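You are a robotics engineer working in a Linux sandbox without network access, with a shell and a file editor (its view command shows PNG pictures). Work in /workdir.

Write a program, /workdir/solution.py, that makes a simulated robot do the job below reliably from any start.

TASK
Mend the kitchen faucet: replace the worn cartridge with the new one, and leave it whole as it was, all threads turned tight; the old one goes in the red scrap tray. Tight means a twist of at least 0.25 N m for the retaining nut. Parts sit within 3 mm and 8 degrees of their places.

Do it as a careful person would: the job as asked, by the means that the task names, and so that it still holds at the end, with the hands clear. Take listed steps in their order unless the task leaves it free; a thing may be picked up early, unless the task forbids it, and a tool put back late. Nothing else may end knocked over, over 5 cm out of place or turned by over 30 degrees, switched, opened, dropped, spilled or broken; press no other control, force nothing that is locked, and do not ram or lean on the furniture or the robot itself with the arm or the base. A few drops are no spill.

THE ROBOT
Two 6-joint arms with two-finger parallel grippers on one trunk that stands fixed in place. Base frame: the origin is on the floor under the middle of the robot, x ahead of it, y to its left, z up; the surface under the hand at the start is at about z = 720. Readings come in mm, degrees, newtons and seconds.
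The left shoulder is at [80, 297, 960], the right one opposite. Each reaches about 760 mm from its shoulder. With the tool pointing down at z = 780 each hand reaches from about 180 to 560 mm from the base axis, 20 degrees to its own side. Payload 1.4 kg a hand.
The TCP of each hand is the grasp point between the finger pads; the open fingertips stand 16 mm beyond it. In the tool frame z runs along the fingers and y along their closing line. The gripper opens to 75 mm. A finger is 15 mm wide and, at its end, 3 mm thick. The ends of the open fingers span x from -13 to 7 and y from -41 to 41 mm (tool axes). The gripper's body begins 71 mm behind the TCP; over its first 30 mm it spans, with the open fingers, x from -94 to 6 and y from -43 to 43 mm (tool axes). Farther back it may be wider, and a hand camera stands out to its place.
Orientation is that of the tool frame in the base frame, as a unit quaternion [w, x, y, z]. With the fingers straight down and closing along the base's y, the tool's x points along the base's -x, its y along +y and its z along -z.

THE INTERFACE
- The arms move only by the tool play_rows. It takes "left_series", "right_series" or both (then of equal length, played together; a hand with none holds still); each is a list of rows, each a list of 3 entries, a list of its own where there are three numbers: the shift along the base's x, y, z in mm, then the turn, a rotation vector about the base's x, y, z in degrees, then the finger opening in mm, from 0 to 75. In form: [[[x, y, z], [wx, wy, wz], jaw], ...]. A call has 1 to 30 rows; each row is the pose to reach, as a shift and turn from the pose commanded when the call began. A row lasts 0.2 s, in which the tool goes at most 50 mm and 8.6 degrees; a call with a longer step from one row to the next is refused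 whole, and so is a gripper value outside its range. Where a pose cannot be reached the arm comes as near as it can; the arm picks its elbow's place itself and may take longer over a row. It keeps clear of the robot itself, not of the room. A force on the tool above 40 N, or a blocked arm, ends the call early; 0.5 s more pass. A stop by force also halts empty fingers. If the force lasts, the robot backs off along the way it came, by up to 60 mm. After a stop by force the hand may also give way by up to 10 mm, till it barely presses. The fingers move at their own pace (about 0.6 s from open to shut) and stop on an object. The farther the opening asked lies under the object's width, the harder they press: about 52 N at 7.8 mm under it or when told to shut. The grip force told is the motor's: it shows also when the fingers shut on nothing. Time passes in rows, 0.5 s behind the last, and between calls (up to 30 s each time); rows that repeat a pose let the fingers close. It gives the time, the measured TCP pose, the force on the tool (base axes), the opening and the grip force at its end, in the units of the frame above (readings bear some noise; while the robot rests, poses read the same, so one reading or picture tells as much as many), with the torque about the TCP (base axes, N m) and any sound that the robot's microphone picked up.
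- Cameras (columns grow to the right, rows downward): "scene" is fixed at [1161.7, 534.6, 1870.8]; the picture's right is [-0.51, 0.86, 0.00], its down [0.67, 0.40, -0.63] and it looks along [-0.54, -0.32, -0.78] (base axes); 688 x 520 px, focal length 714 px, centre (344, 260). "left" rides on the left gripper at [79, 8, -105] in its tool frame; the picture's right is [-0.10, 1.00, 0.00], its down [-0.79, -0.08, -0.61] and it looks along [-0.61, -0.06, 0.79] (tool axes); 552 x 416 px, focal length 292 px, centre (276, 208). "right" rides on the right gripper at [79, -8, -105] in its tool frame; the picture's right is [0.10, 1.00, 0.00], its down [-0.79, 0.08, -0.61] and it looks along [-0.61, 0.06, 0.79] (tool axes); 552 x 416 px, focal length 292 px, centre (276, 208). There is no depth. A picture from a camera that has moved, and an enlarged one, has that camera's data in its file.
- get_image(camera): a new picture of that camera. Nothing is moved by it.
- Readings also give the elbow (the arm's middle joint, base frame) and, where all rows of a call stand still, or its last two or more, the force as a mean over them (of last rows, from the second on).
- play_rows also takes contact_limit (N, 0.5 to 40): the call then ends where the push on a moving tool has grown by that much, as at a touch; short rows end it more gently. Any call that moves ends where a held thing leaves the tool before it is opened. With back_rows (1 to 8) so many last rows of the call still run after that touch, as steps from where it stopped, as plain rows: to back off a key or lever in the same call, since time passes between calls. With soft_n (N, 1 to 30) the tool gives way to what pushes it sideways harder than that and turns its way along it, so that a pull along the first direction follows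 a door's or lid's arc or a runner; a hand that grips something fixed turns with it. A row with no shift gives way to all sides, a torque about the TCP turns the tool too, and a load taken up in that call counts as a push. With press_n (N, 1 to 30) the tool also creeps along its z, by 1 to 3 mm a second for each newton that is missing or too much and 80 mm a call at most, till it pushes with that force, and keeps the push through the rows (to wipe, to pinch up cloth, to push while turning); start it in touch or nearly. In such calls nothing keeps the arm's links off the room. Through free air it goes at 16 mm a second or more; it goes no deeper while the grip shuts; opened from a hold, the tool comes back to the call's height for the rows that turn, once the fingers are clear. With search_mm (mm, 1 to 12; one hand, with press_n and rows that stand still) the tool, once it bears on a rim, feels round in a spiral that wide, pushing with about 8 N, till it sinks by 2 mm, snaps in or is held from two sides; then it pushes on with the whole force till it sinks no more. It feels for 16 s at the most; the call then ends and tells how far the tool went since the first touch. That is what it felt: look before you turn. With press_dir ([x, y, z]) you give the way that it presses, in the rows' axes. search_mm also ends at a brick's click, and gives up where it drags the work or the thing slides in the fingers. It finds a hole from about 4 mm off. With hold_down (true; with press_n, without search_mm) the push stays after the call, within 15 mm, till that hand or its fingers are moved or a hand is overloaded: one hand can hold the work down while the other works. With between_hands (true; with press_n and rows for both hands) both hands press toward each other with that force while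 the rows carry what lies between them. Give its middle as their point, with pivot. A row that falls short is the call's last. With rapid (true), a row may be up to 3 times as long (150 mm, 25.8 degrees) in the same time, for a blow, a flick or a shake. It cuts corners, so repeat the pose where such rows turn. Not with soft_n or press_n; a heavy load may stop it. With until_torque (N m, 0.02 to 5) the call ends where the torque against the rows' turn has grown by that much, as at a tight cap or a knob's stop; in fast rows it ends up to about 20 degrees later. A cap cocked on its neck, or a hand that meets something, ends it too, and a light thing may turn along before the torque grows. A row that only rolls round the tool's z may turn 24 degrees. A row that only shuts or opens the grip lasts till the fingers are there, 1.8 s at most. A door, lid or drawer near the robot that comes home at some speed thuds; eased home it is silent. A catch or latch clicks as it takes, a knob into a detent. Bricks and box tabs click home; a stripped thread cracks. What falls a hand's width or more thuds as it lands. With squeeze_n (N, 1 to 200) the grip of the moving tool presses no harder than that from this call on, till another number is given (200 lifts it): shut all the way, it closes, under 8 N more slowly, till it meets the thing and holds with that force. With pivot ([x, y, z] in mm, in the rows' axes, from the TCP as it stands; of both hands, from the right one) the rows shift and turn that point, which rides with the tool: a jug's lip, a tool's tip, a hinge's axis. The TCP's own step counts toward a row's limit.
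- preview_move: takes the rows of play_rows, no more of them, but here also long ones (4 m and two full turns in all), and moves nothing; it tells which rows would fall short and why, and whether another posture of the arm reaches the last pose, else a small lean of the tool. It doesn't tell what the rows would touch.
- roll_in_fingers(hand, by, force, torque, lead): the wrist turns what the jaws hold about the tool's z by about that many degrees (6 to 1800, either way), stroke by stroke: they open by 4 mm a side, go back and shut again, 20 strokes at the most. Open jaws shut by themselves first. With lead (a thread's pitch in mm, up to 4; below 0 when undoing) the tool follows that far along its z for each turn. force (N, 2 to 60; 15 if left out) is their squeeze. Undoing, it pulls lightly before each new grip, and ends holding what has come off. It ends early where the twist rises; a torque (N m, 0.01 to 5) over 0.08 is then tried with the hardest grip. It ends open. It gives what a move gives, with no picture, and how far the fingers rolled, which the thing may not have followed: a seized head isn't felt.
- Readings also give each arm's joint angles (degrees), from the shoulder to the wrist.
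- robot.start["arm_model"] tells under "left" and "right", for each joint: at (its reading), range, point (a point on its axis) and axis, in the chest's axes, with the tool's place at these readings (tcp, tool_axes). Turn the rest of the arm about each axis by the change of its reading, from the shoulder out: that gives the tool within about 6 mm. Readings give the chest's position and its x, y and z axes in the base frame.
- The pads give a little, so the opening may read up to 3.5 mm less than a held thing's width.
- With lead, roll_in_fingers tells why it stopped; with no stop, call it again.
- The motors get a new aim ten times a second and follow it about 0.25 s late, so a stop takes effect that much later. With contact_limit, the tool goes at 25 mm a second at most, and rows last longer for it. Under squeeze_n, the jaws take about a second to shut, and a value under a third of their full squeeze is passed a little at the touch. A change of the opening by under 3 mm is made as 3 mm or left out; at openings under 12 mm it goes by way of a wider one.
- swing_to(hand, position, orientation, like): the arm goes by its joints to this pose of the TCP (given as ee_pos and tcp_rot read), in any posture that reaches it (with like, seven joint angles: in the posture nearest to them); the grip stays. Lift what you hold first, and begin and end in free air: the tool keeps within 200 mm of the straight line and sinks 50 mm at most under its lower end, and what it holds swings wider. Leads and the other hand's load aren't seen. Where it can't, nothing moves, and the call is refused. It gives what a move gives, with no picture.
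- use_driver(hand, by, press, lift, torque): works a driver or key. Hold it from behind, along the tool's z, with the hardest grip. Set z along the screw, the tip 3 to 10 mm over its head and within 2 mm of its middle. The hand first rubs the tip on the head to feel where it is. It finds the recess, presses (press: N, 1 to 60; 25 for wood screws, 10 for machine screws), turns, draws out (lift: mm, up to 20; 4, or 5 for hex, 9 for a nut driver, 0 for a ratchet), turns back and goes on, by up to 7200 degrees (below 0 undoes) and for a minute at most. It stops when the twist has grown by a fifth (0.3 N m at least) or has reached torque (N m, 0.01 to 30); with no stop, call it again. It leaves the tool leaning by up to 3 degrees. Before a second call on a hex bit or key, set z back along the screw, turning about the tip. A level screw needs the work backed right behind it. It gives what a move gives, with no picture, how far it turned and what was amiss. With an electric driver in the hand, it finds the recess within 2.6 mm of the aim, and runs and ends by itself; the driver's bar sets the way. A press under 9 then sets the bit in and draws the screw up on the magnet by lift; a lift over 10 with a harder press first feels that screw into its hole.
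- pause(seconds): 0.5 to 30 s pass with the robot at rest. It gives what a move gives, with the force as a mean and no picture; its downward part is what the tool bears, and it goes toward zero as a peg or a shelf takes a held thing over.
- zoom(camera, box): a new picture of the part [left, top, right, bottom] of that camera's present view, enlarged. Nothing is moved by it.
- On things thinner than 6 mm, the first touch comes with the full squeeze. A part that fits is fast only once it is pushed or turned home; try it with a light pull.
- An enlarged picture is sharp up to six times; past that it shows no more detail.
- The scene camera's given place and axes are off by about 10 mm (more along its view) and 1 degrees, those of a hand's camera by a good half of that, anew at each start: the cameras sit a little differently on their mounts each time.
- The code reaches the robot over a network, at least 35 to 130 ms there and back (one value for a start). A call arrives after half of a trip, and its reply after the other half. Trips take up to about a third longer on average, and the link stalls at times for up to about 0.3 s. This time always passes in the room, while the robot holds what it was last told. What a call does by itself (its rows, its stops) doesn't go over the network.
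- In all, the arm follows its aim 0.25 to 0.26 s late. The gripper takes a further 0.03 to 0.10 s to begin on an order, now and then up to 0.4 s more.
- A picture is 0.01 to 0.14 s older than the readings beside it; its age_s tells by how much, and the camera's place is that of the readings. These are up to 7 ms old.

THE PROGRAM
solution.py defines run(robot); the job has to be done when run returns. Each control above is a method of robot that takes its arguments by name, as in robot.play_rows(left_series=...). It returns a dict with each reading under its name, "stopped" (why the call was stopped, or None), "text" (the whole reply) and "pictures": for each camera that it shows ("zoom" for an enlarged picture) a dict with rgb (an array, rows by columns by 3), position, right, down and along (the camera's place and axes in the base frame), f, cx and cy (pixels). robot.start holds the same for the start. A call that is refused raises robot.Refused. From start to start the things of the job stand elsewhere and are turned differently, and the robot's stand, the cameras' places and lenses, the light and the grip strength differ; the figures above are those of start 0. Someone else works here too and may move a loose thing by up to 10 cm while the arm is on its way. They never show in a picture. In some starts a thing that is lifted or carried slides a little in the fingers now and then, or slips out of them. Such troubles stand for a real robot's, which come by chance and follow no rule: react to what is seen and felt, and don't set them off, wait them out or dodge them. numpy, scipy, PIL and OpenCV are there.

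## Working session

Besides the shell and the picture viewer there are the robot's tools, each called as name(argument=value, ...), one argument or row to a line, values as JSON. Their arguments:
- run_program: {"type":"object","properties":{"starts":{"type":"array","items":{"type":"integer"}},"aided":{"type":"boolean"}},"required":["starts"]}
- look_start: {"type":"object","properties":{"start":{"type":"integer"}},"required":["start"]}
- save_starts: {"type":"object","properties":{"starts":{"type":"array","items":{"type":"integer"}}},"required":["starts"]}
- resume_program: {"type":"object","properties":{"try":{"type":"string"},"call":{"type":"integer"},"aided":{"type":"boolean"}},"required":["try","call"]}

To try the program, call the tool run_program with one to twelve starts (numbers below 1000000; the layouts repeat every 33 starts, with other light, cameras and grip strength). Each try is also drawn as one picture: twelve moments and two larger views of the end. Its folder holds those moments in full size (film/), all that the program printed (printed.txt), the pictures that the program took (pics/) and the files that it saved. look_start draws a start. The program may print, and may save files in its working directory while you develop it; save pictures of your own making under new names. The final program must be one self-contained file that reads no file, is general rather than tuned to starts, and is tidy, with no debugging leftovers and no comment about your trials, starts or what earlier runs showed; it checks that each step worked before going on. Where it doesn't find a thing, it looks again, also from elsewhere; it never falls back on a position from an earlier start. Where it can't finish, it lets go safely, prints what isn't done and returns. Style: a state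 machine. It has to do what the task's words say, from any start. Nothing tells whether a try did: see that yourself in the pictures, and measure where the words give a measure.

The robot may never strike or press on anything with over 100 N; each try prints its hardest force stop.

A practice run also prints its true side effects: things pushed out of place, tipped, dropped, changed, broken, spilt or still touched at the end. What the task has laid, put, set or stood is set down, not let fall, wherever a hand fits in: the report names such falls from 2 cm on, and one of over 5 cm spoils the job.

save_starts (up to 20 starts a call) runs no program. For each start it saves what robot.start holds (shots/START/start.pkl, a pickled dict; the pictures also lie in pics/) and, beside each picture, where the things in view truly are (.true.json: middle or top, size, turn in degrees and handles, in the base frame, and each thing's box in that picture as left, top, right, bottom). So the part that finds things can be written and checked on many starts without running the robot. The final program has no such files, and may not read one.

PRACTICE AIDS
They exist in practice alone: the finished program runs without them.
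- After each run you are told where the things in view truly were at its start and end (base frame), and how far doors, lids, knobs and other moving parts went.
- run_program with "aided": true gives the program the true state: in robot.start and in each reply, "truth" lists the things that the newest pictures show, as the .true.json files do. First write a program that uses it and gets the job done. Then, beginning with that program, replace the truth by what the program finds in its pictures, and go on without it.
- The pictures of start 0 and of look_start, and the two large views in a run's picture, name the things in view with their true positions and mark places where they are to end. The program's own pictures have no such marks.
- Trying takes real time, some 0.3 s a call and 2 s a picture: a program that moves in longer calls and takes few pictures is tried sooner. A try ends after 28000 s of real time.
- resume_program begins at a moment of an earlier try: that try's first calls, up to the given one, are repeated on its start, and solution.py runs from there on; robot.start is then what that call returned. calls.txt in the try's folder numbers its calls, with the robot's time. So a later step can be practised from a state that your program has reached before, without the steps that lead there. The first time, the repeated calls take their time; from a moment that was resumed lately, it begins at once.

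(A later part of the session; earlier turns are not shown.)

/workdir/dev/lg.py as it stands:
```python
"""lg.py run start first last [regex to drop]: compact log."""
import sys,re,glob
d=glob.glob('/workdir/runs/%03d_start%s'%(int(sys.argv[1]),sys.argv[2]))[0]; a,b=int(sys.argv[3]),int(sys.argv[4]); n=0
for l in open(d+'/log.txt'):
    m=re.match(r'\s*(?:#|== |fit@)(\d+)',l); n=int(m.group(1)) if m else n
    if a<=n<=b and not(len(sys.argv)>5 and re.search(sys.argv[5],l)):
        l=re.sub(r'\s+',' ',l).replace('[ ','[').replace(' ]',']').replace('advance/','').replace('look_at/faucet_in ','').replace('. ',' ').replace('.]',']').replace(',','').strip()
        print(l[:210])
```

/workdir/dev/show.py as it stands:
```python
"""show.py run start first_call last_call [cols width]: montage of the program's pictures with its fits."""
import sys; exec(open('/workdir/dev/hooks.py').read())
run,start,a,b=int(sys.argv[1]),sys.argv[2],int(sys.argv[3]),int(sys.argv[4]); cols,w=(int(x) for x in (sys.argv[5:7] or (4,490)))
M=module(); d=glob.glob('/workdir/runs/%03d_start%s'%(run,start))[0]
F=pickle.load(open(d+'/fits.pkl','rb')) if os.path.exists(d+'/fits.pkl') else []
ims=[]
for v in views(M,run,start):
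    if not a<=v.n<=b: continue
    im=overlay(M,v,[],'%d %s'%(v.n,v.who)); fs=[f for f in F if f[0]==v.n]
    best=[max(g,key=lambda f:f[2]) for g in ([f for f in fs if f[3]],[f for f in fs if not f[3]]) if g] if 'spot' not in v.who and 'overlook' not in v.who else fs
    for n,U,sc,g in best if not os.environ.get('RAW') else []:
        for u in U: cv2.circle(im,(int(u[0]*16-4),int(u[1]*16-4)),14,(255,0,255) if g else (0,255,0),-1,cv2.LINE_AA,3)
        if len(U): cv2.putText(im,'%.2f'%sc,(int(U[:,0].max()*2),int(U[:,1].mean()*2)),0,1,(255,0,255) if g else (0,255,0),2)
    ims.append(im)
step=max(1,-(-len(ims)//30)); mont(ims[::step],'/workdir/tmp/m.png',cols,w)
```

```bash
cd /workdir; python dev/lg.py 26 1 300 400 'group|let_go|regrip|grip/grip' | cut -c1-190
```

```text
#304 614s screw_on p [-0.9 2.7 106.1] [-89.5 11.9 -0.1] e [-0.8 1.5 1.8] F [-1.9 0.5 4.0] Mz 0.08 gap 48.6
#309 629s screw_on p [-1.2 1.9 105.4] [-89.5 12.1 0.2] e [-1.2 0.6 1.2] F [-2.1 1.9 2.8] Mz 0.06 gap 48.6
#314 644s screw_on p [-1.1 2.6 105.8] [-89.2 12 0.1] e [-1.1 1.3 1.6] F [-2.8 0.9 3.6] Mz 0.05 gap 48.6
#319 653s screw_on p [-3.4 -0.4 106.4] [22.9 11.8 0.2] e [-4.5 -0.6 2] F [-1.8 2.1 -0.1] Mz -0.03 gap 48.6 stopped in row 3 (left hand): the torque grew by the amount
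== 319 TIGHTEN nut [cpu 57]
#324 660s tighten p [-1.5 0.5 106.9] [23 11.9 0.4] e [-0.4 1 0.1] F [-3.2 1.4 -0.1] Mz 0.2 gap 48.6
#325 662s tighten p [-1.7 -0.2 106.8] [22.8 12 0.4] e [-0.6 0.2 -0] F [-2.3 0.9 -0.5] Mz 0.31 gap 48.6
#326 663s tighten p [-1.8 -0.1 106.8] [21.8 11.9 0.4] e [-0.6 0.3 -0.1] F [-1.2 -1.0 -0.4] Mz 0.44 gap 48.6
#327 665s tighten p [-1.7 -0 106.8] [20.8 11.8 0.4] e [-0.5 0.4 -0.1] F [-0.7 -0.9 0.7] Mz 0.54 gap 48.6
#328 667s tighten p [-1.7 -0 106.8] [20 11.8 0.3] e [-0.5 0.3 -0.1] F [-0.3 -0.1 -0.1] Mz 0.63 gap 48.6
== 328 RELEASE nut [cpu 57]
#331 671s release p [-11.6 -2.4 158.3] [15.7 11.8 0.3] e [0.5 1.1 -2.3] F [-0.2 -0.8 -0.9] Mz -0.06 gap 69.6
== 331 CHECK nut [cpu 57]
fit@332 check/see [0.46 -0.39 80.54] [22.8 0 0.4] score 0.76 n 275
== 332 NEXT_STEP nut [cpu 59]
== 332 TAKE limit ring [cpu 59]
#333 676s take p [131.9 49.1 73.9] [-9.4 12.2 0.6] e [-0 0 1.8] F [0.4 -0.1 0.4] Mz 0.03 gap 57.7
fit@334 take/see [144.65 45.81 -1.34] [110 -0.4 -0.1] score 0.90 n 193
#335 679s take p [142.6 45.8 20.4] [-9.9 11.8 0.4] e [-0.2 -0.2 -0.1] F [1.0 -0.5 0.3] Mz -0.01 gap 57.7
fit@336 take/see [145.24 45.47 -2.21] [110 -0.4 -0.1] score 0.87 n 190
#337 680s take/settle p [143.2 45.3 16.6] [-9.9 11.8 0.5] e [-0.8 -0.3 -0.1] F [-2.5 0.4 0.1] Mz 0.02 gap 57.7
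== 338 LIFT limit ring [cpu 60]
#339 684s lift p [144.4 45.1 38.6] [-10.1 11.7 0.3] e [0.5 -0.5 -3.2] F [1.9 -0.2 -0.8] Mz 0.0 gap 37.1
fit@340 lift/see_held [145.56 44.61 19.5] [109.8 -0.3 -0] score 0.84 n 163
== 340 MOUNT limit ring [cpu 60]
#341 688s mount p [-0.4 1 171.2] [-29.3 11.3 0.2] e [0.6 0.3 -0.8] F [2.6 -1.7 -0.2] Mz 0.0 gap 37.1
fit@342 mount/see_held [1.27 -0.61 152.61] [90.6 0.3 0.2] score 0.84 n 164
#343 690s mount/settle p [-0.5 0.6 168.2] [-29.3 11.6 -0.4] e [0.6 -0.2 -0.9] F [-1.4 -0.5 0.5] Mz -0.01 gap 37.1
#344 692s mount p [-3.9 1.7 136.6] [-29.6 18 -0.1] e [1.1 -1.4 -2.1] F [1.0 -0.6 -0.4] Mz 0.03 gap 37.1
fit@345 mount/see_held [-3.34 1.05 118.43] [89.8 3.1 -5.6] score 0.80 n 132
#346 694s mount/settle p [-5.4 2.7 137.6] [-29.8 17.8 0.1] e [-0.6 -0.2 -1] F [-0.2 -0.6 0.0] Mz -0.02 gap 37.1
#347 701s mount/press p [-1.8 0.3 123.4] [-29.9 11.5 -0.2] e [-1 -0.4 -15.5] F [1.0 1.1 3.2] Mz 0.0 gap 37.1
fit@348 mount/see_held [-0.4 0.21 105.85] [89.8 0.1 0.3] score 0.78 n 121
== 348 PUSH_HOME limit ring [cpu 62]
== 348 RELEASE limit ring [cpu 62]
#351 706s release p [-10.2 7.7 177.8] [-29.8 11.4 -0.2] e [-0.6 0.4 -0.4] F [0.9 -0.3 -1.1] Mz 0.04 gap 58.1
== 351 CHECK limit ring [cpu 62]
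fit@352 check/see [0.83 -0.79 104.05] [89.9 1.4 -0.8] score 0.91 n 110
== 352 NEXT_STEP limit ring [cpu 63]
== 352 TAKE dome [cpu 63]
#353 710s take p [78.3 115.2 89.1] [-10.5 15.3 0.5] e [-1.2 1.4 2.9] F [-0.3 -0.5 1.0] Mz 0.01 gap 74.9
fit@354 take/see [111.88 118.11 -0.47] [110 -0.6 0.3] score 0.03 n 222
!! TROUBLE Trouble('the dome is not where it was')
== 354 RECOVER dome [cpu 63]
#355 711s recover/grip p [78.2 115.3 88.9] [-10.5 15.3 0.5] e [-0.9 0.8 1.6] F [-0.8 -1.0 0.4] Mz -0.01 gap 74.9
== 355 LOCATE dome [cpu 63]
#356 714s find/overlook p [54.2 127.4 199.1] [-8.8 0.4 -0.2] e [-0.4 -0.7 0.6] F [1.1 1.4 -0.5] Mz -0.05 gap 74.9
fit@357 find/spot [-55.06 -9.17 0.04] [0 0 0] score 0.23 n 23
fit@357 find/spot [-2.92 24.72 -0.01] [-0 -0 0] score 0.39 n 105
fit@357 find/spot [-0.71 14.38 0.09] [-0 -0 0] score 0.63 n 69
fit@357 find/spot [46.65 159.69 0.2] [0 0 0.1] score 0.89 n 178
fit@357 find/spot [49.1 -160.71 -0.2] [-0 -0 0] score 0.21 n 154
fit@357 find/spot [66.74 -210.74 0.08] [0 0 0] score 0.10 n 74
fit@357 find/spot [132.27 -245.09 -0.01] [-0 -0.1 0.1] score 0.20 n 147
fit@357 find/spot [175.18 -274.81 0.42] [-0 -0 0] score 0.15 n 178
fit@357 find/spot [204.8 -214.23 0.1] [-0 -0 0] score 0.17 n 176
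fit@357 find/spot [236.93 -271.05 0.07] [-0 -0 0] score 0.16 n 149
== 357 CHECK dome [cpu 65]
fit@358 check/see [46.88 159.89 -1.56] [0 0.4 0.3] score 0.88 n 178
== 358 TAKE dome [cpu 65]
#359 718s take p [30.6 159 85.7] [-0.3 15.7 0.3] e [0.2 -0.5 0.4] F [-0.5 0.3 -0.3] Mz -0.01 gap 74.9
fit@360 take/see [49.36 159.26 -1.82] [0 0.3 0.5] score 0.86 n 222
#361 721s take p [45.3 158.3 35.3] [-0.2 15.4 0.4] e [-1.4 -0.6 0.4] F [-0.9 0.3 0.5] Mz 0.03 gap 74.9
fit@362 take/see [50.04 158.72 -1.5] [0 0.1 0.5] score 0.84 n 220
#363 722s take/settle p [46.6 157.9 32.7] [-0.2 15.4 0.4] e [-1.4 -0.5 0.3] F [-2.2 -0.5 0.7] Mz -0.01 gap 74.9
#364 723s take/settle p [47.6 158.5 32] [-0.1 15.9 0.4] e [-0.5 0.1 -0.4] F [0.4 0.7 0.5] Mz -0.01 gap 74.9
== 365 LIFT dome [cpu 65]
#366 727s lift p [48.3 158.7 55.2] [-0 15.8 0.5] e [0.2 0.2 -2.2] F [0.3 -0.4 -1.9] Mz 0.03 gap 54.9
fit@367 lift/see_held [50.95 158.39 22.36] [0.1 0.1 0.5] score 0.89 n 198
== 367 MOUNT dome [cpu 66]
#368 730s mount p [-1.3 2 185.6] [-29.3 16.3 0] e [0.9 0.6 -0.4] F [-1.3 1.1 -0.7] Mz 0.03 gap 54.9
fit@369 mount/see_held [-0.16 0.83 153.37] [-29.4 -0.1 0.2] score 0.84 n 198
#370 732s mount/settle p [-2.8 2.3 183] [-29.7 15.9 0.4] e [-0.5 0.7 -0.2] F [0.0 0.3 0.1] Mz 0.0 gap 54.9
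#371 735s mount p [-8.3 5.9 141.8] [-29.9 21.3 0.4] e [-0.8 1.4 -2] F [0.7 -0.5 -1.1] Mz 0.01 gap 54.9
fit@372 mount/see_held [-4.58 2.44 107.92] [-29.8 -5.5 0.1] score 0.87 n 199
#373 737s mount/settle p [-8.3 4.8 142.5] [-30 21.9 0.2] e [-1 0.3 -1.1] F [-0.2 -1.1 -0.9] Mz 0.03 gap 54.9
#374 743s mount/press p [-2.1 0.5 109.6] [-30.1 16.4 -0.4] e [-0.3 -0.9 -34.7] F [-0.1 -0.8 -0.5] Mz 0.02 gap 54.9
fit@375 mount/see_held [0.5 -0.92 77.58] [-30 -0.7 -0.7] score 0.90 n 177
== 375 PUSH_HOME dome [cpu 68]
#376 751s push_home/press p [-2 0.6 107.3] [-29.5 16.5 -0.1] e [-0.4 -0.5 -0.1] F [-1.0 0.8 3.5] Mz 0.04 gap 54.9
fit@377 push_home/see_held [-0.24 -0.31 75.25] [-29.6 -0.3 -0.3] score 0.87 n 177
== 377 SNAP_ON dome [cpu 69]
#378 755s snap_on/press p [-1.7 1.7 107] [-29.6 16.5 0] e [0 0.4 2.3] F [-1.3 0.8 8.0] Mz 0.02 gap 54.9
#379 758s snap_on/press p [-2.2 1.9 105.3] [-29.6 16.4 0] e [-0.3 0.6 3] F [-1.6 0.9 13.9] Mz 0.09 gap 54.9 heard: snap
#380 761s snap_on/press p [-2.4 1.6 104.7] [-29.7 16.5 0.1] e [-0.6 0.3 6.2] F [-2.5 1.4 20.1] Mz 0.04 gap 54.9
#381 764s snap_on/press p [-3 1.4 103.5] [-29.7 16.6 0.1] e [-1.1 0.1 7.6] F [-4.2 0.8 27.9] Mz 0.03 gap 54.9
#381 764s snap_on/press p [-3 1.4 103.5] [-29.7 16.6 0.1] e [-1.1 0 11.5] F [-4.2 0.8 27.9] Mz 0.03 gap 54.9
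!! TROUBLE Refused('36 is not a number from 1 to 30')
== 381 RECOVER dome [cpu 69]
== 381 LIFT dome [cpu 69]
#382 770s lift p [-2 1 182.9] [-29.9 16.5 -0] e [0.4 -0.4 -2.9] F [-0.5 0.6 -1.4] Mz -0.02 gap 54.9 heard: pop
fit@383 lift/see_held [1.05 -1.06 149.54] [-30.1 0.7 0.1] score 0.83 n 198
== 383 MOUNT dome [cpu 70]
#384 772s mount p [-2.6 1.7 184] [-30 16.7 0.2] e [-0.2 0.1 -2.1] F [1.6 -0.5 -0.7] Mz 0.01 gap 54.9
fit@385 mount/see_held [-0.67 -0.37 151.35] [-30.1 0.1 0.2] score 0.85 n 198
#386 776s mount p [-9.1 4.5 142.5] [-30 22.9 -0.4] e [-1.5 -0.1 -1.2] F [0.7 -0.6 -1.2] Mz -0.02 gap 54.9
fit@387 mount/see_held [-5.24 -0.15 109.21] [-30.1 -6.2 -0.5] score 0.86 n 198
#388 778s mount/settle p [-6.9 3.1 144] [-30 23.7 -0.1] e [0.5 -1.5 0.6] F [-0.9 0.7 0.0] Mz 0.02 gap 54.9
#389 779s mount/settle p [-6.8 4.4 144.3] [-29.9 23.3 -0.1] e [0.7 -0.1 0.8] F [-0.9 0.4 -1.1] Mz 0.0 gap 54.9
#390 785s mount/press p [-2.2 0.7 115.1] [-30 17.3 -0.2] e [-0.4 -0.8 -29.1] F [0.7 0.9 0.4] Mz 0.03 gap 54.9
fit@391 mount/see_held [0.99 -0 83.52] [-29.9 -0.5 -0.5] score 0.87 n 180
== 391 PUSH_HOME dome [cpu 72]
#392 793s push_home/press p [-0.9 2.1 107.2] [-29.8 16.9 -0.1] e [0.7 0.9 -5.9] F [-0.9 0.5 3.2] Mz 0.0 gap 54.9
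fit@393 push_home/see_held [-0.25 -0.18 75.17] [-29.9 0.2 -0] score 0.88 n 177
== 393 SNAP_ON dome [cpu 73]
#394 797s snap_on/press p [-1.9 2 106.2] [-29.8 17.2 0] e [-0.1 0.6 1.5] F [-0.5 -0.8 7.7] Mz 0.01 gap 54.9 heard: snap
#395 800s snap_on/press p [-2.1 1.8 105.5] [-29.8 17.2 0] e [-0.2 0.4 4] F [0.0 0.6 14.1] Mz 0.04 gap 54.9
#396 803s snap_on/press p [-2.1 2.2 104.7] [-29.7 17.4 0] e [-0.2 0.9 5.9] F [-3.4 1.5 19.6] Mz 0.05 gap 54.9
#397 806s snap_on/press p [-2.6 2.2 103.3] [-29.8 17.2 0] e [-0.7 0.9 7.3] F [-6.1 2.6 26.7] Mz 0.03 gap 54.9
#397 806s snap_on/press p [-2.6 2.2 103.3] [-29.8 17.2 0] e [-0.6 0.9 11.4] F [-6.1 2.6 26.7] Mz 0.03 gap 54.9
!! TROUBLE Refused('36 is not a number from 1 to 30')
== 397 RECOVER dome [cpu 73]
== 397 LIFT dome [cpu 73]
#398 812s lift p [-0.7 1.9 183.2] [-29.8 17.2 0] e [1.7 0.4 -2.5] F [-0.4 0.5 -1.6] Mz -0.04 gap 54.9 heard: pop
fit@399 lift/see_held [1.75 -1.23 149.93] [-30 0.4 0.1] score 0.85 n 198
== 399 MOUNT dome [cpu 74]
#400 815s mount p [-1.5 2 184] [-29.9 17.3 0.1] e [0.9 0.3 -2.1] F [2.1 -0.8 -1.3] Mz 0.0 gap 54.9
```

```bash
cd /workdir; python dev/show.py 26 1 352 384 4 480
```

```text
(no output)
```

View /workdir/tmp/m.png

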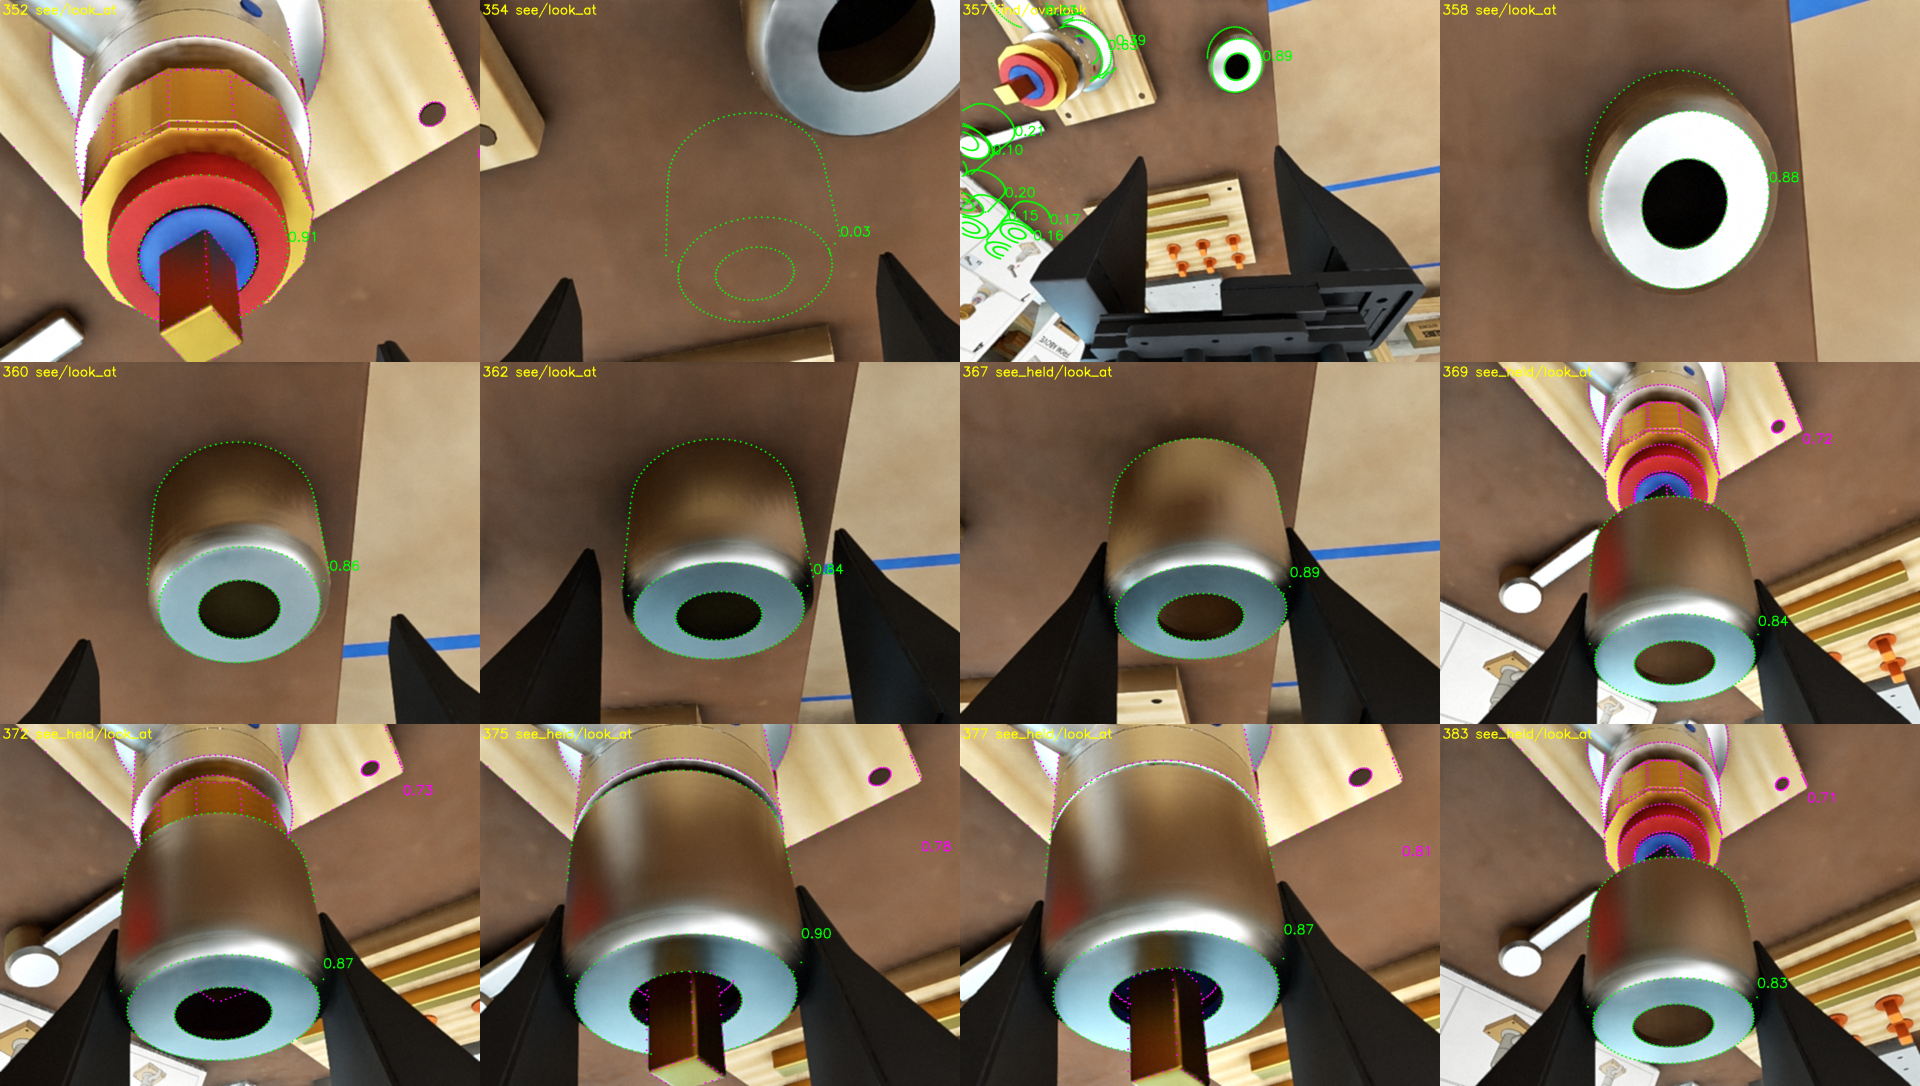

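```bash
cd /workdir; python dev/lg.py 26 3 62 125 'group|let_go|regrip|spot|overlook' | cut -c1-170; python dev/lg.py 26 3 250 291 'group|let_go|regrip|spot|overlook' | cut -c1-190
```

```text
#62 126s take p [-16.8 4.7 178.8] [-9.3 16.3 0.2] e [0.2 1.7 1] F [-1.7 0.8 -0.8] Mz 0.0 gap 58.0
fit@63 take/see [1.55 -0.65 104.25] [90 0.8 -0.9] score 0.83 n 99
#64 130s take p [-3.3 1 129.8] [-9.5 16.9 -0.5] e [-0.4 0.6 2] F [0.5 0.1 0.2] Mz 0.01 gap 58.0
fit@65 take/see [2.14 -0.68 104.27] [90 0.1 -1.3] score 0.75 n 95
#66 132s take/settle p [-1.9 -0.2 128] [-9.8 17.1 -0.4] e [0.3 -0.3 3] F [0.1 0.9 1.6] Mz 0.04 gap 58.0
#67 132s take/settle p [-2.6 -0.6 126.1] [-10 17 0.1] e [-0.4 -0.7 1.1] F [0.0 0.6 0.1] Mz 0.0 gap 58.0
#68 133s take/settle p [-3.2 -0.4 124.2] [-10 17.2 0.3] e [-1 -0.5 -0.8] F [0.8 0.5 0.9] Mz 0.01 gap 58.0
#69 134s take/settle p [-2.7 0.5 124.3] [-9.9 17.2 0.2] e [-0.5 0.4 -0.7] F [-0.8 0.2 -0.2] Mz 0.01 gap 58.0
#70 136s grip/grip p [-3.2 0.2 123.4] [-10.3 17.3 0.3] e [-1 0.1 -1.6] F [-0.7 0.4 0.0] Mz -0.05 gap 47.6
!! TROUBLE Trouble('the fingers have not got the limit ring')
== 70 RECOVER limit ring [cpu 30]
#71 138s recover/grip p [-1.5 0.9 125] [-10.1 17.6 0.2] e [0.7 0.8 0.1] F [-1.2 0.5 1.1] Mz -0.01 gap 57.7
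== 71 LOCATE limit ring [cpu 30]
fit@74 find/see [2 -0.22 104.19] [90 -0.1 -0.8] score 0.87 n 97
== 74 CHECK limit ring [cpu 32]
fit@75 check/see [2.21 -0.26 104.02] [90 -0 -1] score 0.85 n 95
== 75 TAKE limit ring [cpu 33]
#76 144s take p [-13.2 4.5 179] [-10.5 13.6 0.2] e [0.2 2.1 0.7] F [-2.5 1.0 0.4] Mz -0.04 gap 57.7
fit@77 take/see [1.2 -0.43 104.7] [90 0.4 -1.3] score 0.89 n 112
#78 148s take p [-3.1 0.2 128.9] [-10.2 13.1 -0] e [-1 -0.2 1] F [-0.2 0.2 0.8] Mz 0.02 gap 57.7
fit@79 take/see [1.89 -0.16 104.4] [90 0.6 -1.3] score 0.78 n 97
#80 150s take/settle p [-3 0.9 123.3] [-10.1 13 -0.2] e [-1.6 0.3 -1.7] F [2.3 0.7 -0.8] Mz 0.01 gap 57.7
#81 151s take/settle p [-1.5 0.6 124.6] [-10.1 13.3 -0.2] e [-0.1 -0 -0.3] F [-0.6 -0.2 0.9] Mz -0.03 gap 57.7
#82 153s grip/grip p [-0.4 1.6 124.1] [-10.2 13.8 -0] e [1 1 -0.7] F [2.6 -0.7 -0.3] Mz -0.02 gap 47.6
!! TROUBLE Trouble('the fingers have not got the limit ring')
== 82 RECOVER limit ring [cpu 35]
#83 154s recover/grip p [0.3 0.9 126.5] [-10.2 13.8 -0.2] e [1.7 0.3 1.6] F [-2.2 0.1 -0.3] Mz -0.02 gap 57.7
== 83 LOCATE limit ring [cpu 35]
fit@86 find/see [1.9 -0.15 104.26] [90 -0.2 -0.9] score 0.85 n 98
== 86 CHECK limit ring [cpu 36]
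fit@87 check/see [2.22 -0.22 103.98] [90 -0.1 -1] score 0.86 n 96
== 87 TAKE limit ring [cpu 37]
#88 161s take p [-11.1 3.1 180.2] [-10.4 13.2 0.1] e [2.3 0.9 2] F [-2.0 0.7 0.1] Mz -0.01 gap 57.7
fit@89 take/see [1.2 -0.4 104.59] [90 0.4 -1.5] score 0.91 n 112
#90 165s take p [-3.9 1.1 130.1] [-10 13.8 -0.1] e [-1.7 0.8 2.3] F [-0.4 0.9 0.9] Mz 0.02 gap 57.7
fit@91 take/see [2.11 -0.68 104.06] [90 0.3 -1.5] score 0.72 n 96
#92 167s take/settle p [-2.9 0.2 126.7] [-10.2 13.6 -0.1] e [-1.4 0.2 1.8] F [-0.9 -0.6 0.5] Mz 0.01 gap 57.7
#93 168s take/settle p [-2.7 0.1 125.7] [-10.2 13.6 -0.1] e [-1.2 0.1 0.8] F [-1.3 0.0 0.2] Mz 0.01 gap 57.7
#94 168s take/settle p [-0.2 0.1 124.7] [-10 13.7 0] e [1.3 0.1 -0.1] F [-0.1 0.8 0.4] Mz 0.01 gap 57.7
#95 170s take/settle p [-1.2 -0.7 124.4] [-10.1 13.6 -0.1] e [0.3 -0.7 -0.5] F [0.0 -0.6 0.1] Mz 0.04 gap 57.7
#96 171s grip/grip p [-1.3 0 123.9] [-10 13.5 0.2] e [0.2 -0 -0.9] F [0.4 0.2 1.0] Mz -0.06 gap 47.6
!! TROUBLE Trouble('the fingers have not got the limit ring')
== 96 RECOVER limit ring [cpu 39]
#97 173s recover/grip p [-1.2 -0.4 124] [-10 13.6 0.1] e [0.3 -0.4 -0.8] F [-0.1 0.3 -0.3] Mz -0.03 gap 57.4
== 97 LOCATE limit ring [cpu 39]
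fit@100 find/see [1.81 -0.69 104.36] [90 0.5 -0.9] score 0.88 n 98
== 100 CHECK limit ring [cpu 41]
fit@101 check/see [-0.14 -0.01 106.25] [90 0.2 -0.4] score 0.89 n 153
== 101 TAKE limit ring [cpu 42]
#102 179s take p [-9.9 2.3 178.5] [-10.1 13.1 -0] e [3.3 -0.2 -0.1] F [-2.0 -0.6 -0.9] Mz 0.02 gap 57.4
fit@103 take/see [0.29 -0.09 105.64] [90 0.1 -0.6] score 0.92 n 149
#104 183s take p [-4 -0.8 128.6] [-10.2 12.5 0] e [-1.9 -1.2 0.8] F [0.3 1.1 1.2] Mz -0.02 gap 57.4
fit@105 take/see [1.85 -0.12 104.4] [90 0.5 -1.3] score 0.79 n 98
#106 185s take/settle p [-3.2 0.1 123.4] [-10.1 12.7 -0.2] e [-1.9 -0.5 -1.5] F [0.5 -0.6 0.8] Mz -0.02 gap 57.4
#107 186s take/settle p [-2.7 0.3 123.7] [-10 13 -0.2] e [-1.3 -0.3 -1.2] F [1.3 -0.8 0.1] Mz 0.01 gap 57.4
#108 187s take/settle p [-2.8 0.3 124] [-10 13.2 -0.2] e [-1.4 -0.3 -0.9] F [2.3 -0.6 -0.3] Mz 0.0 gap 57.4
#109 188s take/settle p [-0.3 0.9 125.1] [-9.8 13.6 -0.4] e [1.1 0.3 0.3] F [1.0 0.0 -0.7] Mz 0.0 gap 57.4
#110 190s grip/grip p [-0.7 1.2 124.7] [-10 13.7 -0.2] e [0.7 0.6 -0.1] F [1.0 -0.9 0.3] Mz 0.01 gap 47.6
!! TROUBLE Trouble('the fingers have not got the limit ring')
== 110 RECOVER limit ring [cpu 44]
#111 191s recover/grip p [-1.5 1.3 124.2] [-9.9 13.7 -0.3] e [-0.1 0.7 -0.6] F [0.2 -0.4 -0.9] Mz 0.02 gap 57.1
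== 111 LOCATE limit ring [cpu 44]
fit@114 find/see [2.02 0.27 104.44] [90 0.6 -1.1] score 0.91 n 94
== 114 CHECK limit ring [cpu 46]
fit@115 check/see [2.05 0.25 104.42] [90 0.6 -1.2] score 0.90 n 94
== 115 TAKE limit ring [cpu 47]
#116 198s take p [-11.8 6.1 181.5] [-10 14 -0.3] e [1.8 2.5 3.1] F [-1.2 -0.3 -0.9] Mz 0.02 gap 57.1
fit@117 take/see [1.31 0.36 104.79] [90 0.5 -1.3] score 0.89 n 106
#118 202s take p [-1.6 0.7 128.7] [-10.1 13.5 -0.3] e [0.3 -0.5 0.9] F [-2.4 1.1 -0.1] Mz -0.03 gap 57.1
fit@119 take/see [2.27 0.51 104.2] [90 0.5 -1.4] score 0.72 n 92
#120 204s take/settle p [-0.8 0.9 127.1] [-10.2 13.5 -0.4] e [0.4 -0.4 2.2] F [-1.2 0.5 1.2] Mz 0.0 gap 57.1
#121 205s take/settle p [-0.7 0.6 125.7] [-10.2 13.5 -0.4] e [0.5 -0.7 0.8] F [0.1 -0.1 0.3] Mz 0.01 gap 57.1
#122 206s grip/grip p [-1.1 0.5 125.2] [-10 13.6 -0.2] e [0.1 -0.8 0.3] F [-2.8 1.1 1.5] Mz 0.01 gap 35.6
== 122 LIFT limit ring [cpu 49]
#123 210s lift p [0.4 0.1 169.5] [-10 13.6 -0.2] e [1.8 -1.1 -3.2] F [1.2 -0.2 -1.2] Mz -0.03 gap 35.6
fit@124 lift/see_held [1.37 -0.95 148.68] [90.2 0 -0.5] score 0.78 n 158
== 124 PUT_ASIDE limit ring [cpu 49]
#125 214s put_aside p [-15.4 125.7 67.3] [9.7 13.2 -0.3] e [1.5 -2.4 2.5] F [0.1 -0.1 0.4] Mz 0.0 gap 35.6
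#250 457s set_down/press p [-151.8 -152 58.4] [-61.5 15.8 -0.5] e [-0.1 1.5 -8.5] F [-0.7 0.1 4.9] Mz 0.01 gap 22.7
== 250 RELEASE worn cartridge [cpu 66]
#253 461s release p [-157.6 -140.3 111.7] [-61.3 15.8 -0.3] e [1 -0.2 0.4] F [0.8 -0.5 0.0] Mz 0.0 gap 43.7
== 253 CHECK worn cartridge [cpu 66]
fit@254 check/see [-150.58 -153.6 4.52] [34.6 0.1 -0.3] score 0.76 n 288
== 254 NEXT_STEP worn cartridge [cpu 66]
== 254 TAKE new cartridge [cpu 66]
#255 465s take p [120.4 -138 92.7] [-9.9 48 0.3] e [-1.9 -0.8 3.6] F [2.1 -0.3 0.0] Mz -0.03 gap 43.7
fit@256 take/see [171.15 -143.02 0.75] [56.3 0 -0.2] score 0.68 n 277
#257 469s take p [164.3 -142 58.6] [-2.9 48.8 -0.3] e [2.9 0.3 3.3] F [0.2 -0.6 0.6] Mz 0.01 gap 43.7
fit@258 take/see [171.01 -143.02 1.37] [44.5 -0.2 -0.4] score 0.56 n 234
#259 470s take/settle p [163 -138.7 50] [-14.7 47.9 -0.4] e [-0.4 2.2 -4.1] F [1.5 -0.7 -0.8] Mz 0.0 gap 43.7
#260 472s take/settle p [163.5 -140.6 52.6] [-15.1 48.4 -0.1] e [0.1 0.3 -1.4] F [2.2 -1.3 -0.6] Mz 0.02 gap 43.7
#261 472s take/settle p [163.9 -140.5 54.1] [-15.6 48.5 0.2] e [0.5 0.4 0.1] F [-0.1 -0.7 -0.2] Mz 0.03 gap 43.7
#262 474s grip/grip p [164.2 -141.4 57.1] [-15.8 48.7 0.3] e [0.8 -0.5 3.1] F [-2.4 0.1 -0.4] Mz 0.02 gap 23.0
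== 262 LIFT new cartridge [cpu 67]
#263 476s lift p [163.4 -140.2 77] [-15.8 48.3 0.4] e [0.1 0.7 -1.9] F [0.7 0.6 -0.7] Mz 0.01 gap 23.0
fit@264 lift/see_held [170.11 -142.66 24.77] [44.9 -0.5 -0.4] score 0.54 n 196
fit@264 lift/see_held [168.8 -142.43 24.23] [55.9 0.5 1.7] score 0.62 n 192
fit@264 lift/see_held [169.85 -142.59 24.74] [56 -0.2 -0.3] score 0.58 n 190
== 264 MOUNT new cartridge [cpu 68]
#265 481s mount p [-8.5 -2.5 155.6] [16.8 47.7 1] e [-2.2 -0.7 1.7] F [-1.1 0.4 -1.3] Mz 0.0 gap 23.0
fit@266 mount/see_held [-3.31 -0.14 101.62] [88.5 -0.5 0.5] score 0.52 n 187
fit@266 mount/see_held [-3.47 -0.17 101.59] [87.7 -0.4 0.7] score 0.53 n 192
fit@266 mount/see_held [-3.42 -0.15 101.59] [87.6 -0.4 0.7] score 0.54 n 193
#267 483s mount/settle p [-6.5 -2.4 152.1] [19.4 48.4 0.4] e [-0.3 -0.5 1.2] F [0.0 -0.8 0.0] Mz -0.04 gap 23.0
#268 484s mount p [-8.6 -3.9 144.6] [19.6 54 0.4] e [0.4 -0.9 -0.4] F [0.1 0.6 -1.6] Mz -0.01 gap 23.0
fit@269 mount/see_held [2.18 0.02 92.09] [90.6 -1.9 -5.3] score 0.47 n 189
fit@269 mount/see_held [1.19 -0.32 91.88] [76.7 -3.1 -3.8] score 0.46 n 193
fit@269 mount/see_held [0.48 -0.86 91.74] [76.5 -2.6 -3.2] score 0.48 n 196
#270 487s mount/settle p [-5 -6.1 146.8] [33.4 56.2 -0.5] e [2.5 -1.3 1.9] F [-1.9 1.3 -0.8] Mz -0.04 gap 23.0
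#271 488s mount/settle p [-6.8 -5.4 145.6] [33.3 55.9 -0.2] e [0.8 -0.6 0.7] F [0.4 -0.9 0.1] Mz 0.03 gap 23.0
#272 494s mount/press p [-5.8 -1.8 119.3] [33.5 50.3 0.3] e [-0.5 0.8 -26.8] F [-3.3 0.2 2.7] Mz 0.01 gap 23.0
fit@273 mount/see_held [-1.73 -2.22 67.42] [90.4 0.1 1.2] score 0.55 n 167
fit@273 mount/see_held [-0.03 -0.86 67.88] [105.2 -0.6 -1.1] score 0.61 n 140
fit@273 mount/see_held [0.09 -0.79 67.88] [105.4 -0.6 -1.1] score 0.61 n 140
== 273 PUSH_HOME new cartridge [cpu 73]
#275 504s push_home/press p [-6.7 -2.3 119.9] [19.4 49.7 -0.5] e [-0.1 -0.4 2.6] F [-1.1 -0.6 2.7] Mz 0.04 gap 23.0
fit@276 push_home/see_held [0.46 0.35 67.44] [90.7 0.5 -0.6] score 0.53 n 140
fit@276 push_home/see_held [-3.63 -1.41 68.08] [96.3 1.3 3] score 0.46 n 141
fit@276 push_home/see_held [0.6 0.48 68.22] [95.1 1.2 1.3] score 0.52 n 153
#277 512s push_home/press p [-6.3 -1.8 119.7] [19.6 49.6 -0.4] e [-0.3 -0 3] F [-1.7 -1.1 3.4] Mz 0.02 gap 23.0
fit@278 push_home/see_held [0.32 -0.11 67.61] [90.6 0.2 -0.5] score 0.48 n 139
fit@278 push_home/see_held [-2.51 -1.26 68.29] [105.2 0.9 2.4] score 0.47 n 160
fit@278 push_home/see_held [0.89 1.44 68.41] [106.2 0.5 1.3] score 0.44 n 166
#279 521s push_home/press p [-6.3 -1.6 119.7] [19.8 49.8 -0.4] e [-0.3 0.1 3.3] F [-2.4 -0.7 4.5] Mz 0.05 gap 23.0
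fit@280 push_home/see_held [0.11 -0.06 67.52] [91 0.3 -0.2] score 0.46 n 142
fit@280 push_home/see_held [-3.17 -1.72 67.77] [99.2 2.1 4] score 0.47 n 137
fit@280 push_home/see_held [-0.88 -0.53 66.95] [98.6 1.9 4.5] score 0.36 n 142
#281 529s push_home/press p [-5.7 -1.5 119.1] [19.9 50.5 -0.2] e [0.4 0.3 3.4] F [-6.5 0.1 9.2] Mz 0.0 gap 22.7
fit@282 push_home/see_held [2.13 0.7 68.02] [91.6 -0.6 -2.2] score 0.49 n 140
fit@282 push_home/see_held [0.54 -1.11 67.46] [83.6 1 0.1] score 0.47 n 165
fit@282 push_home/see_held [0.44 -1.3 67.47] [84 1.1 0.1] score 0.49 n 166
#283 538s push_home/press p [-4.2 -1.2 119.1] [19.4 48.9 -0.2] e [-0.1 0.1 4.2] F [-8.4 -1.9 13.3] Mz 0.0 gap 22.7
fit@284 push_home/see_held [-1.29 -0.67 68.63] [91 0.4 0.5] score 0.46 n 150
fit@284 push_home/see_held [-8.16 -3.43 67.79] [85.1 3.7 8.2] score 0.49 n 155
fit@284 push_home/see_held [-8.28 -3.47 67.79] [85.1 3.7 8.3] score 0.48 n 155
#286 547s push_home/press p [-3.3 -0.7 118.6] [24.9 59.9 0.6] e [0.3 0.1 5.1] F [-11.9 -4.7 11.4] Mz 0.0 gap 22.7
fit@287 push_home/see_held [1.78 -2.39 68.89] [90.6 -0.5 0.2] score 0.44 n 124
fit@287 push_home/see_held [-3.77 -1.49 67.26] [98.2 1.4 6.2] score 0.74 n 111
fit@287 push_home/see_held [-3.57 -1.52 67.28] [98 1.5 6.1] score 0.75 n 111
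#288 552s push_home/press p [-2.4 -1 117.3] [28.4 71.5 -5.7] e [4.9 1.3 7.3] F [-7.9 -3.6 6.0] Mz -0.08 gap 22.7 stops so far: 1 the hardest at 46 N stopped in row 11 (left hand): the force 
fit@289 push_home/see_held [9.22 2.46 69.17] [95.5 0.8 -5.6] score 0.44 n 98
fit@289 push_home/see_held [4 1.08 68.37] [108.9 3.1 2.9] score 0.70 n 110
fit@289 push_home/see_held [4.27 1.18 68.47] [109 3 2.7] score 0.72 n 107
!! TROUBLE Trouble('the new cartridge does not go home')
== 289 RECOVER new cartridge [cpu 86]
== 289 LIFT new cartridge [cpu 86]
#290 556s lift p [-2.7 0.2 141.9] [29.3 70.9 -6.9] e [-0.1 0 -6.6] F [-0.7 0.0 -1.5] Mz -0.01 gap 22.7 stops so far: 1 the hardest at 46 N
fit@291 lift/see_held [4.77 2.13 93.5] [108.9 3.1 2.6] score 0.59 n 155
== 291 MOUNT new cartridge [cpu 86]
== 291 PUT_ASIDE new cartridge [cpu 87]
!! TROUBLE Trouble('there is no place to put the new cartridge')
== 291 RECOVER new cartridge [cpu 87]
== 291 LIFT new cartridge [cpu 87]
```

```bash
cd /workdir; python dev/show.py 26 3 255 291 5 384
```

```text
(no output)
```

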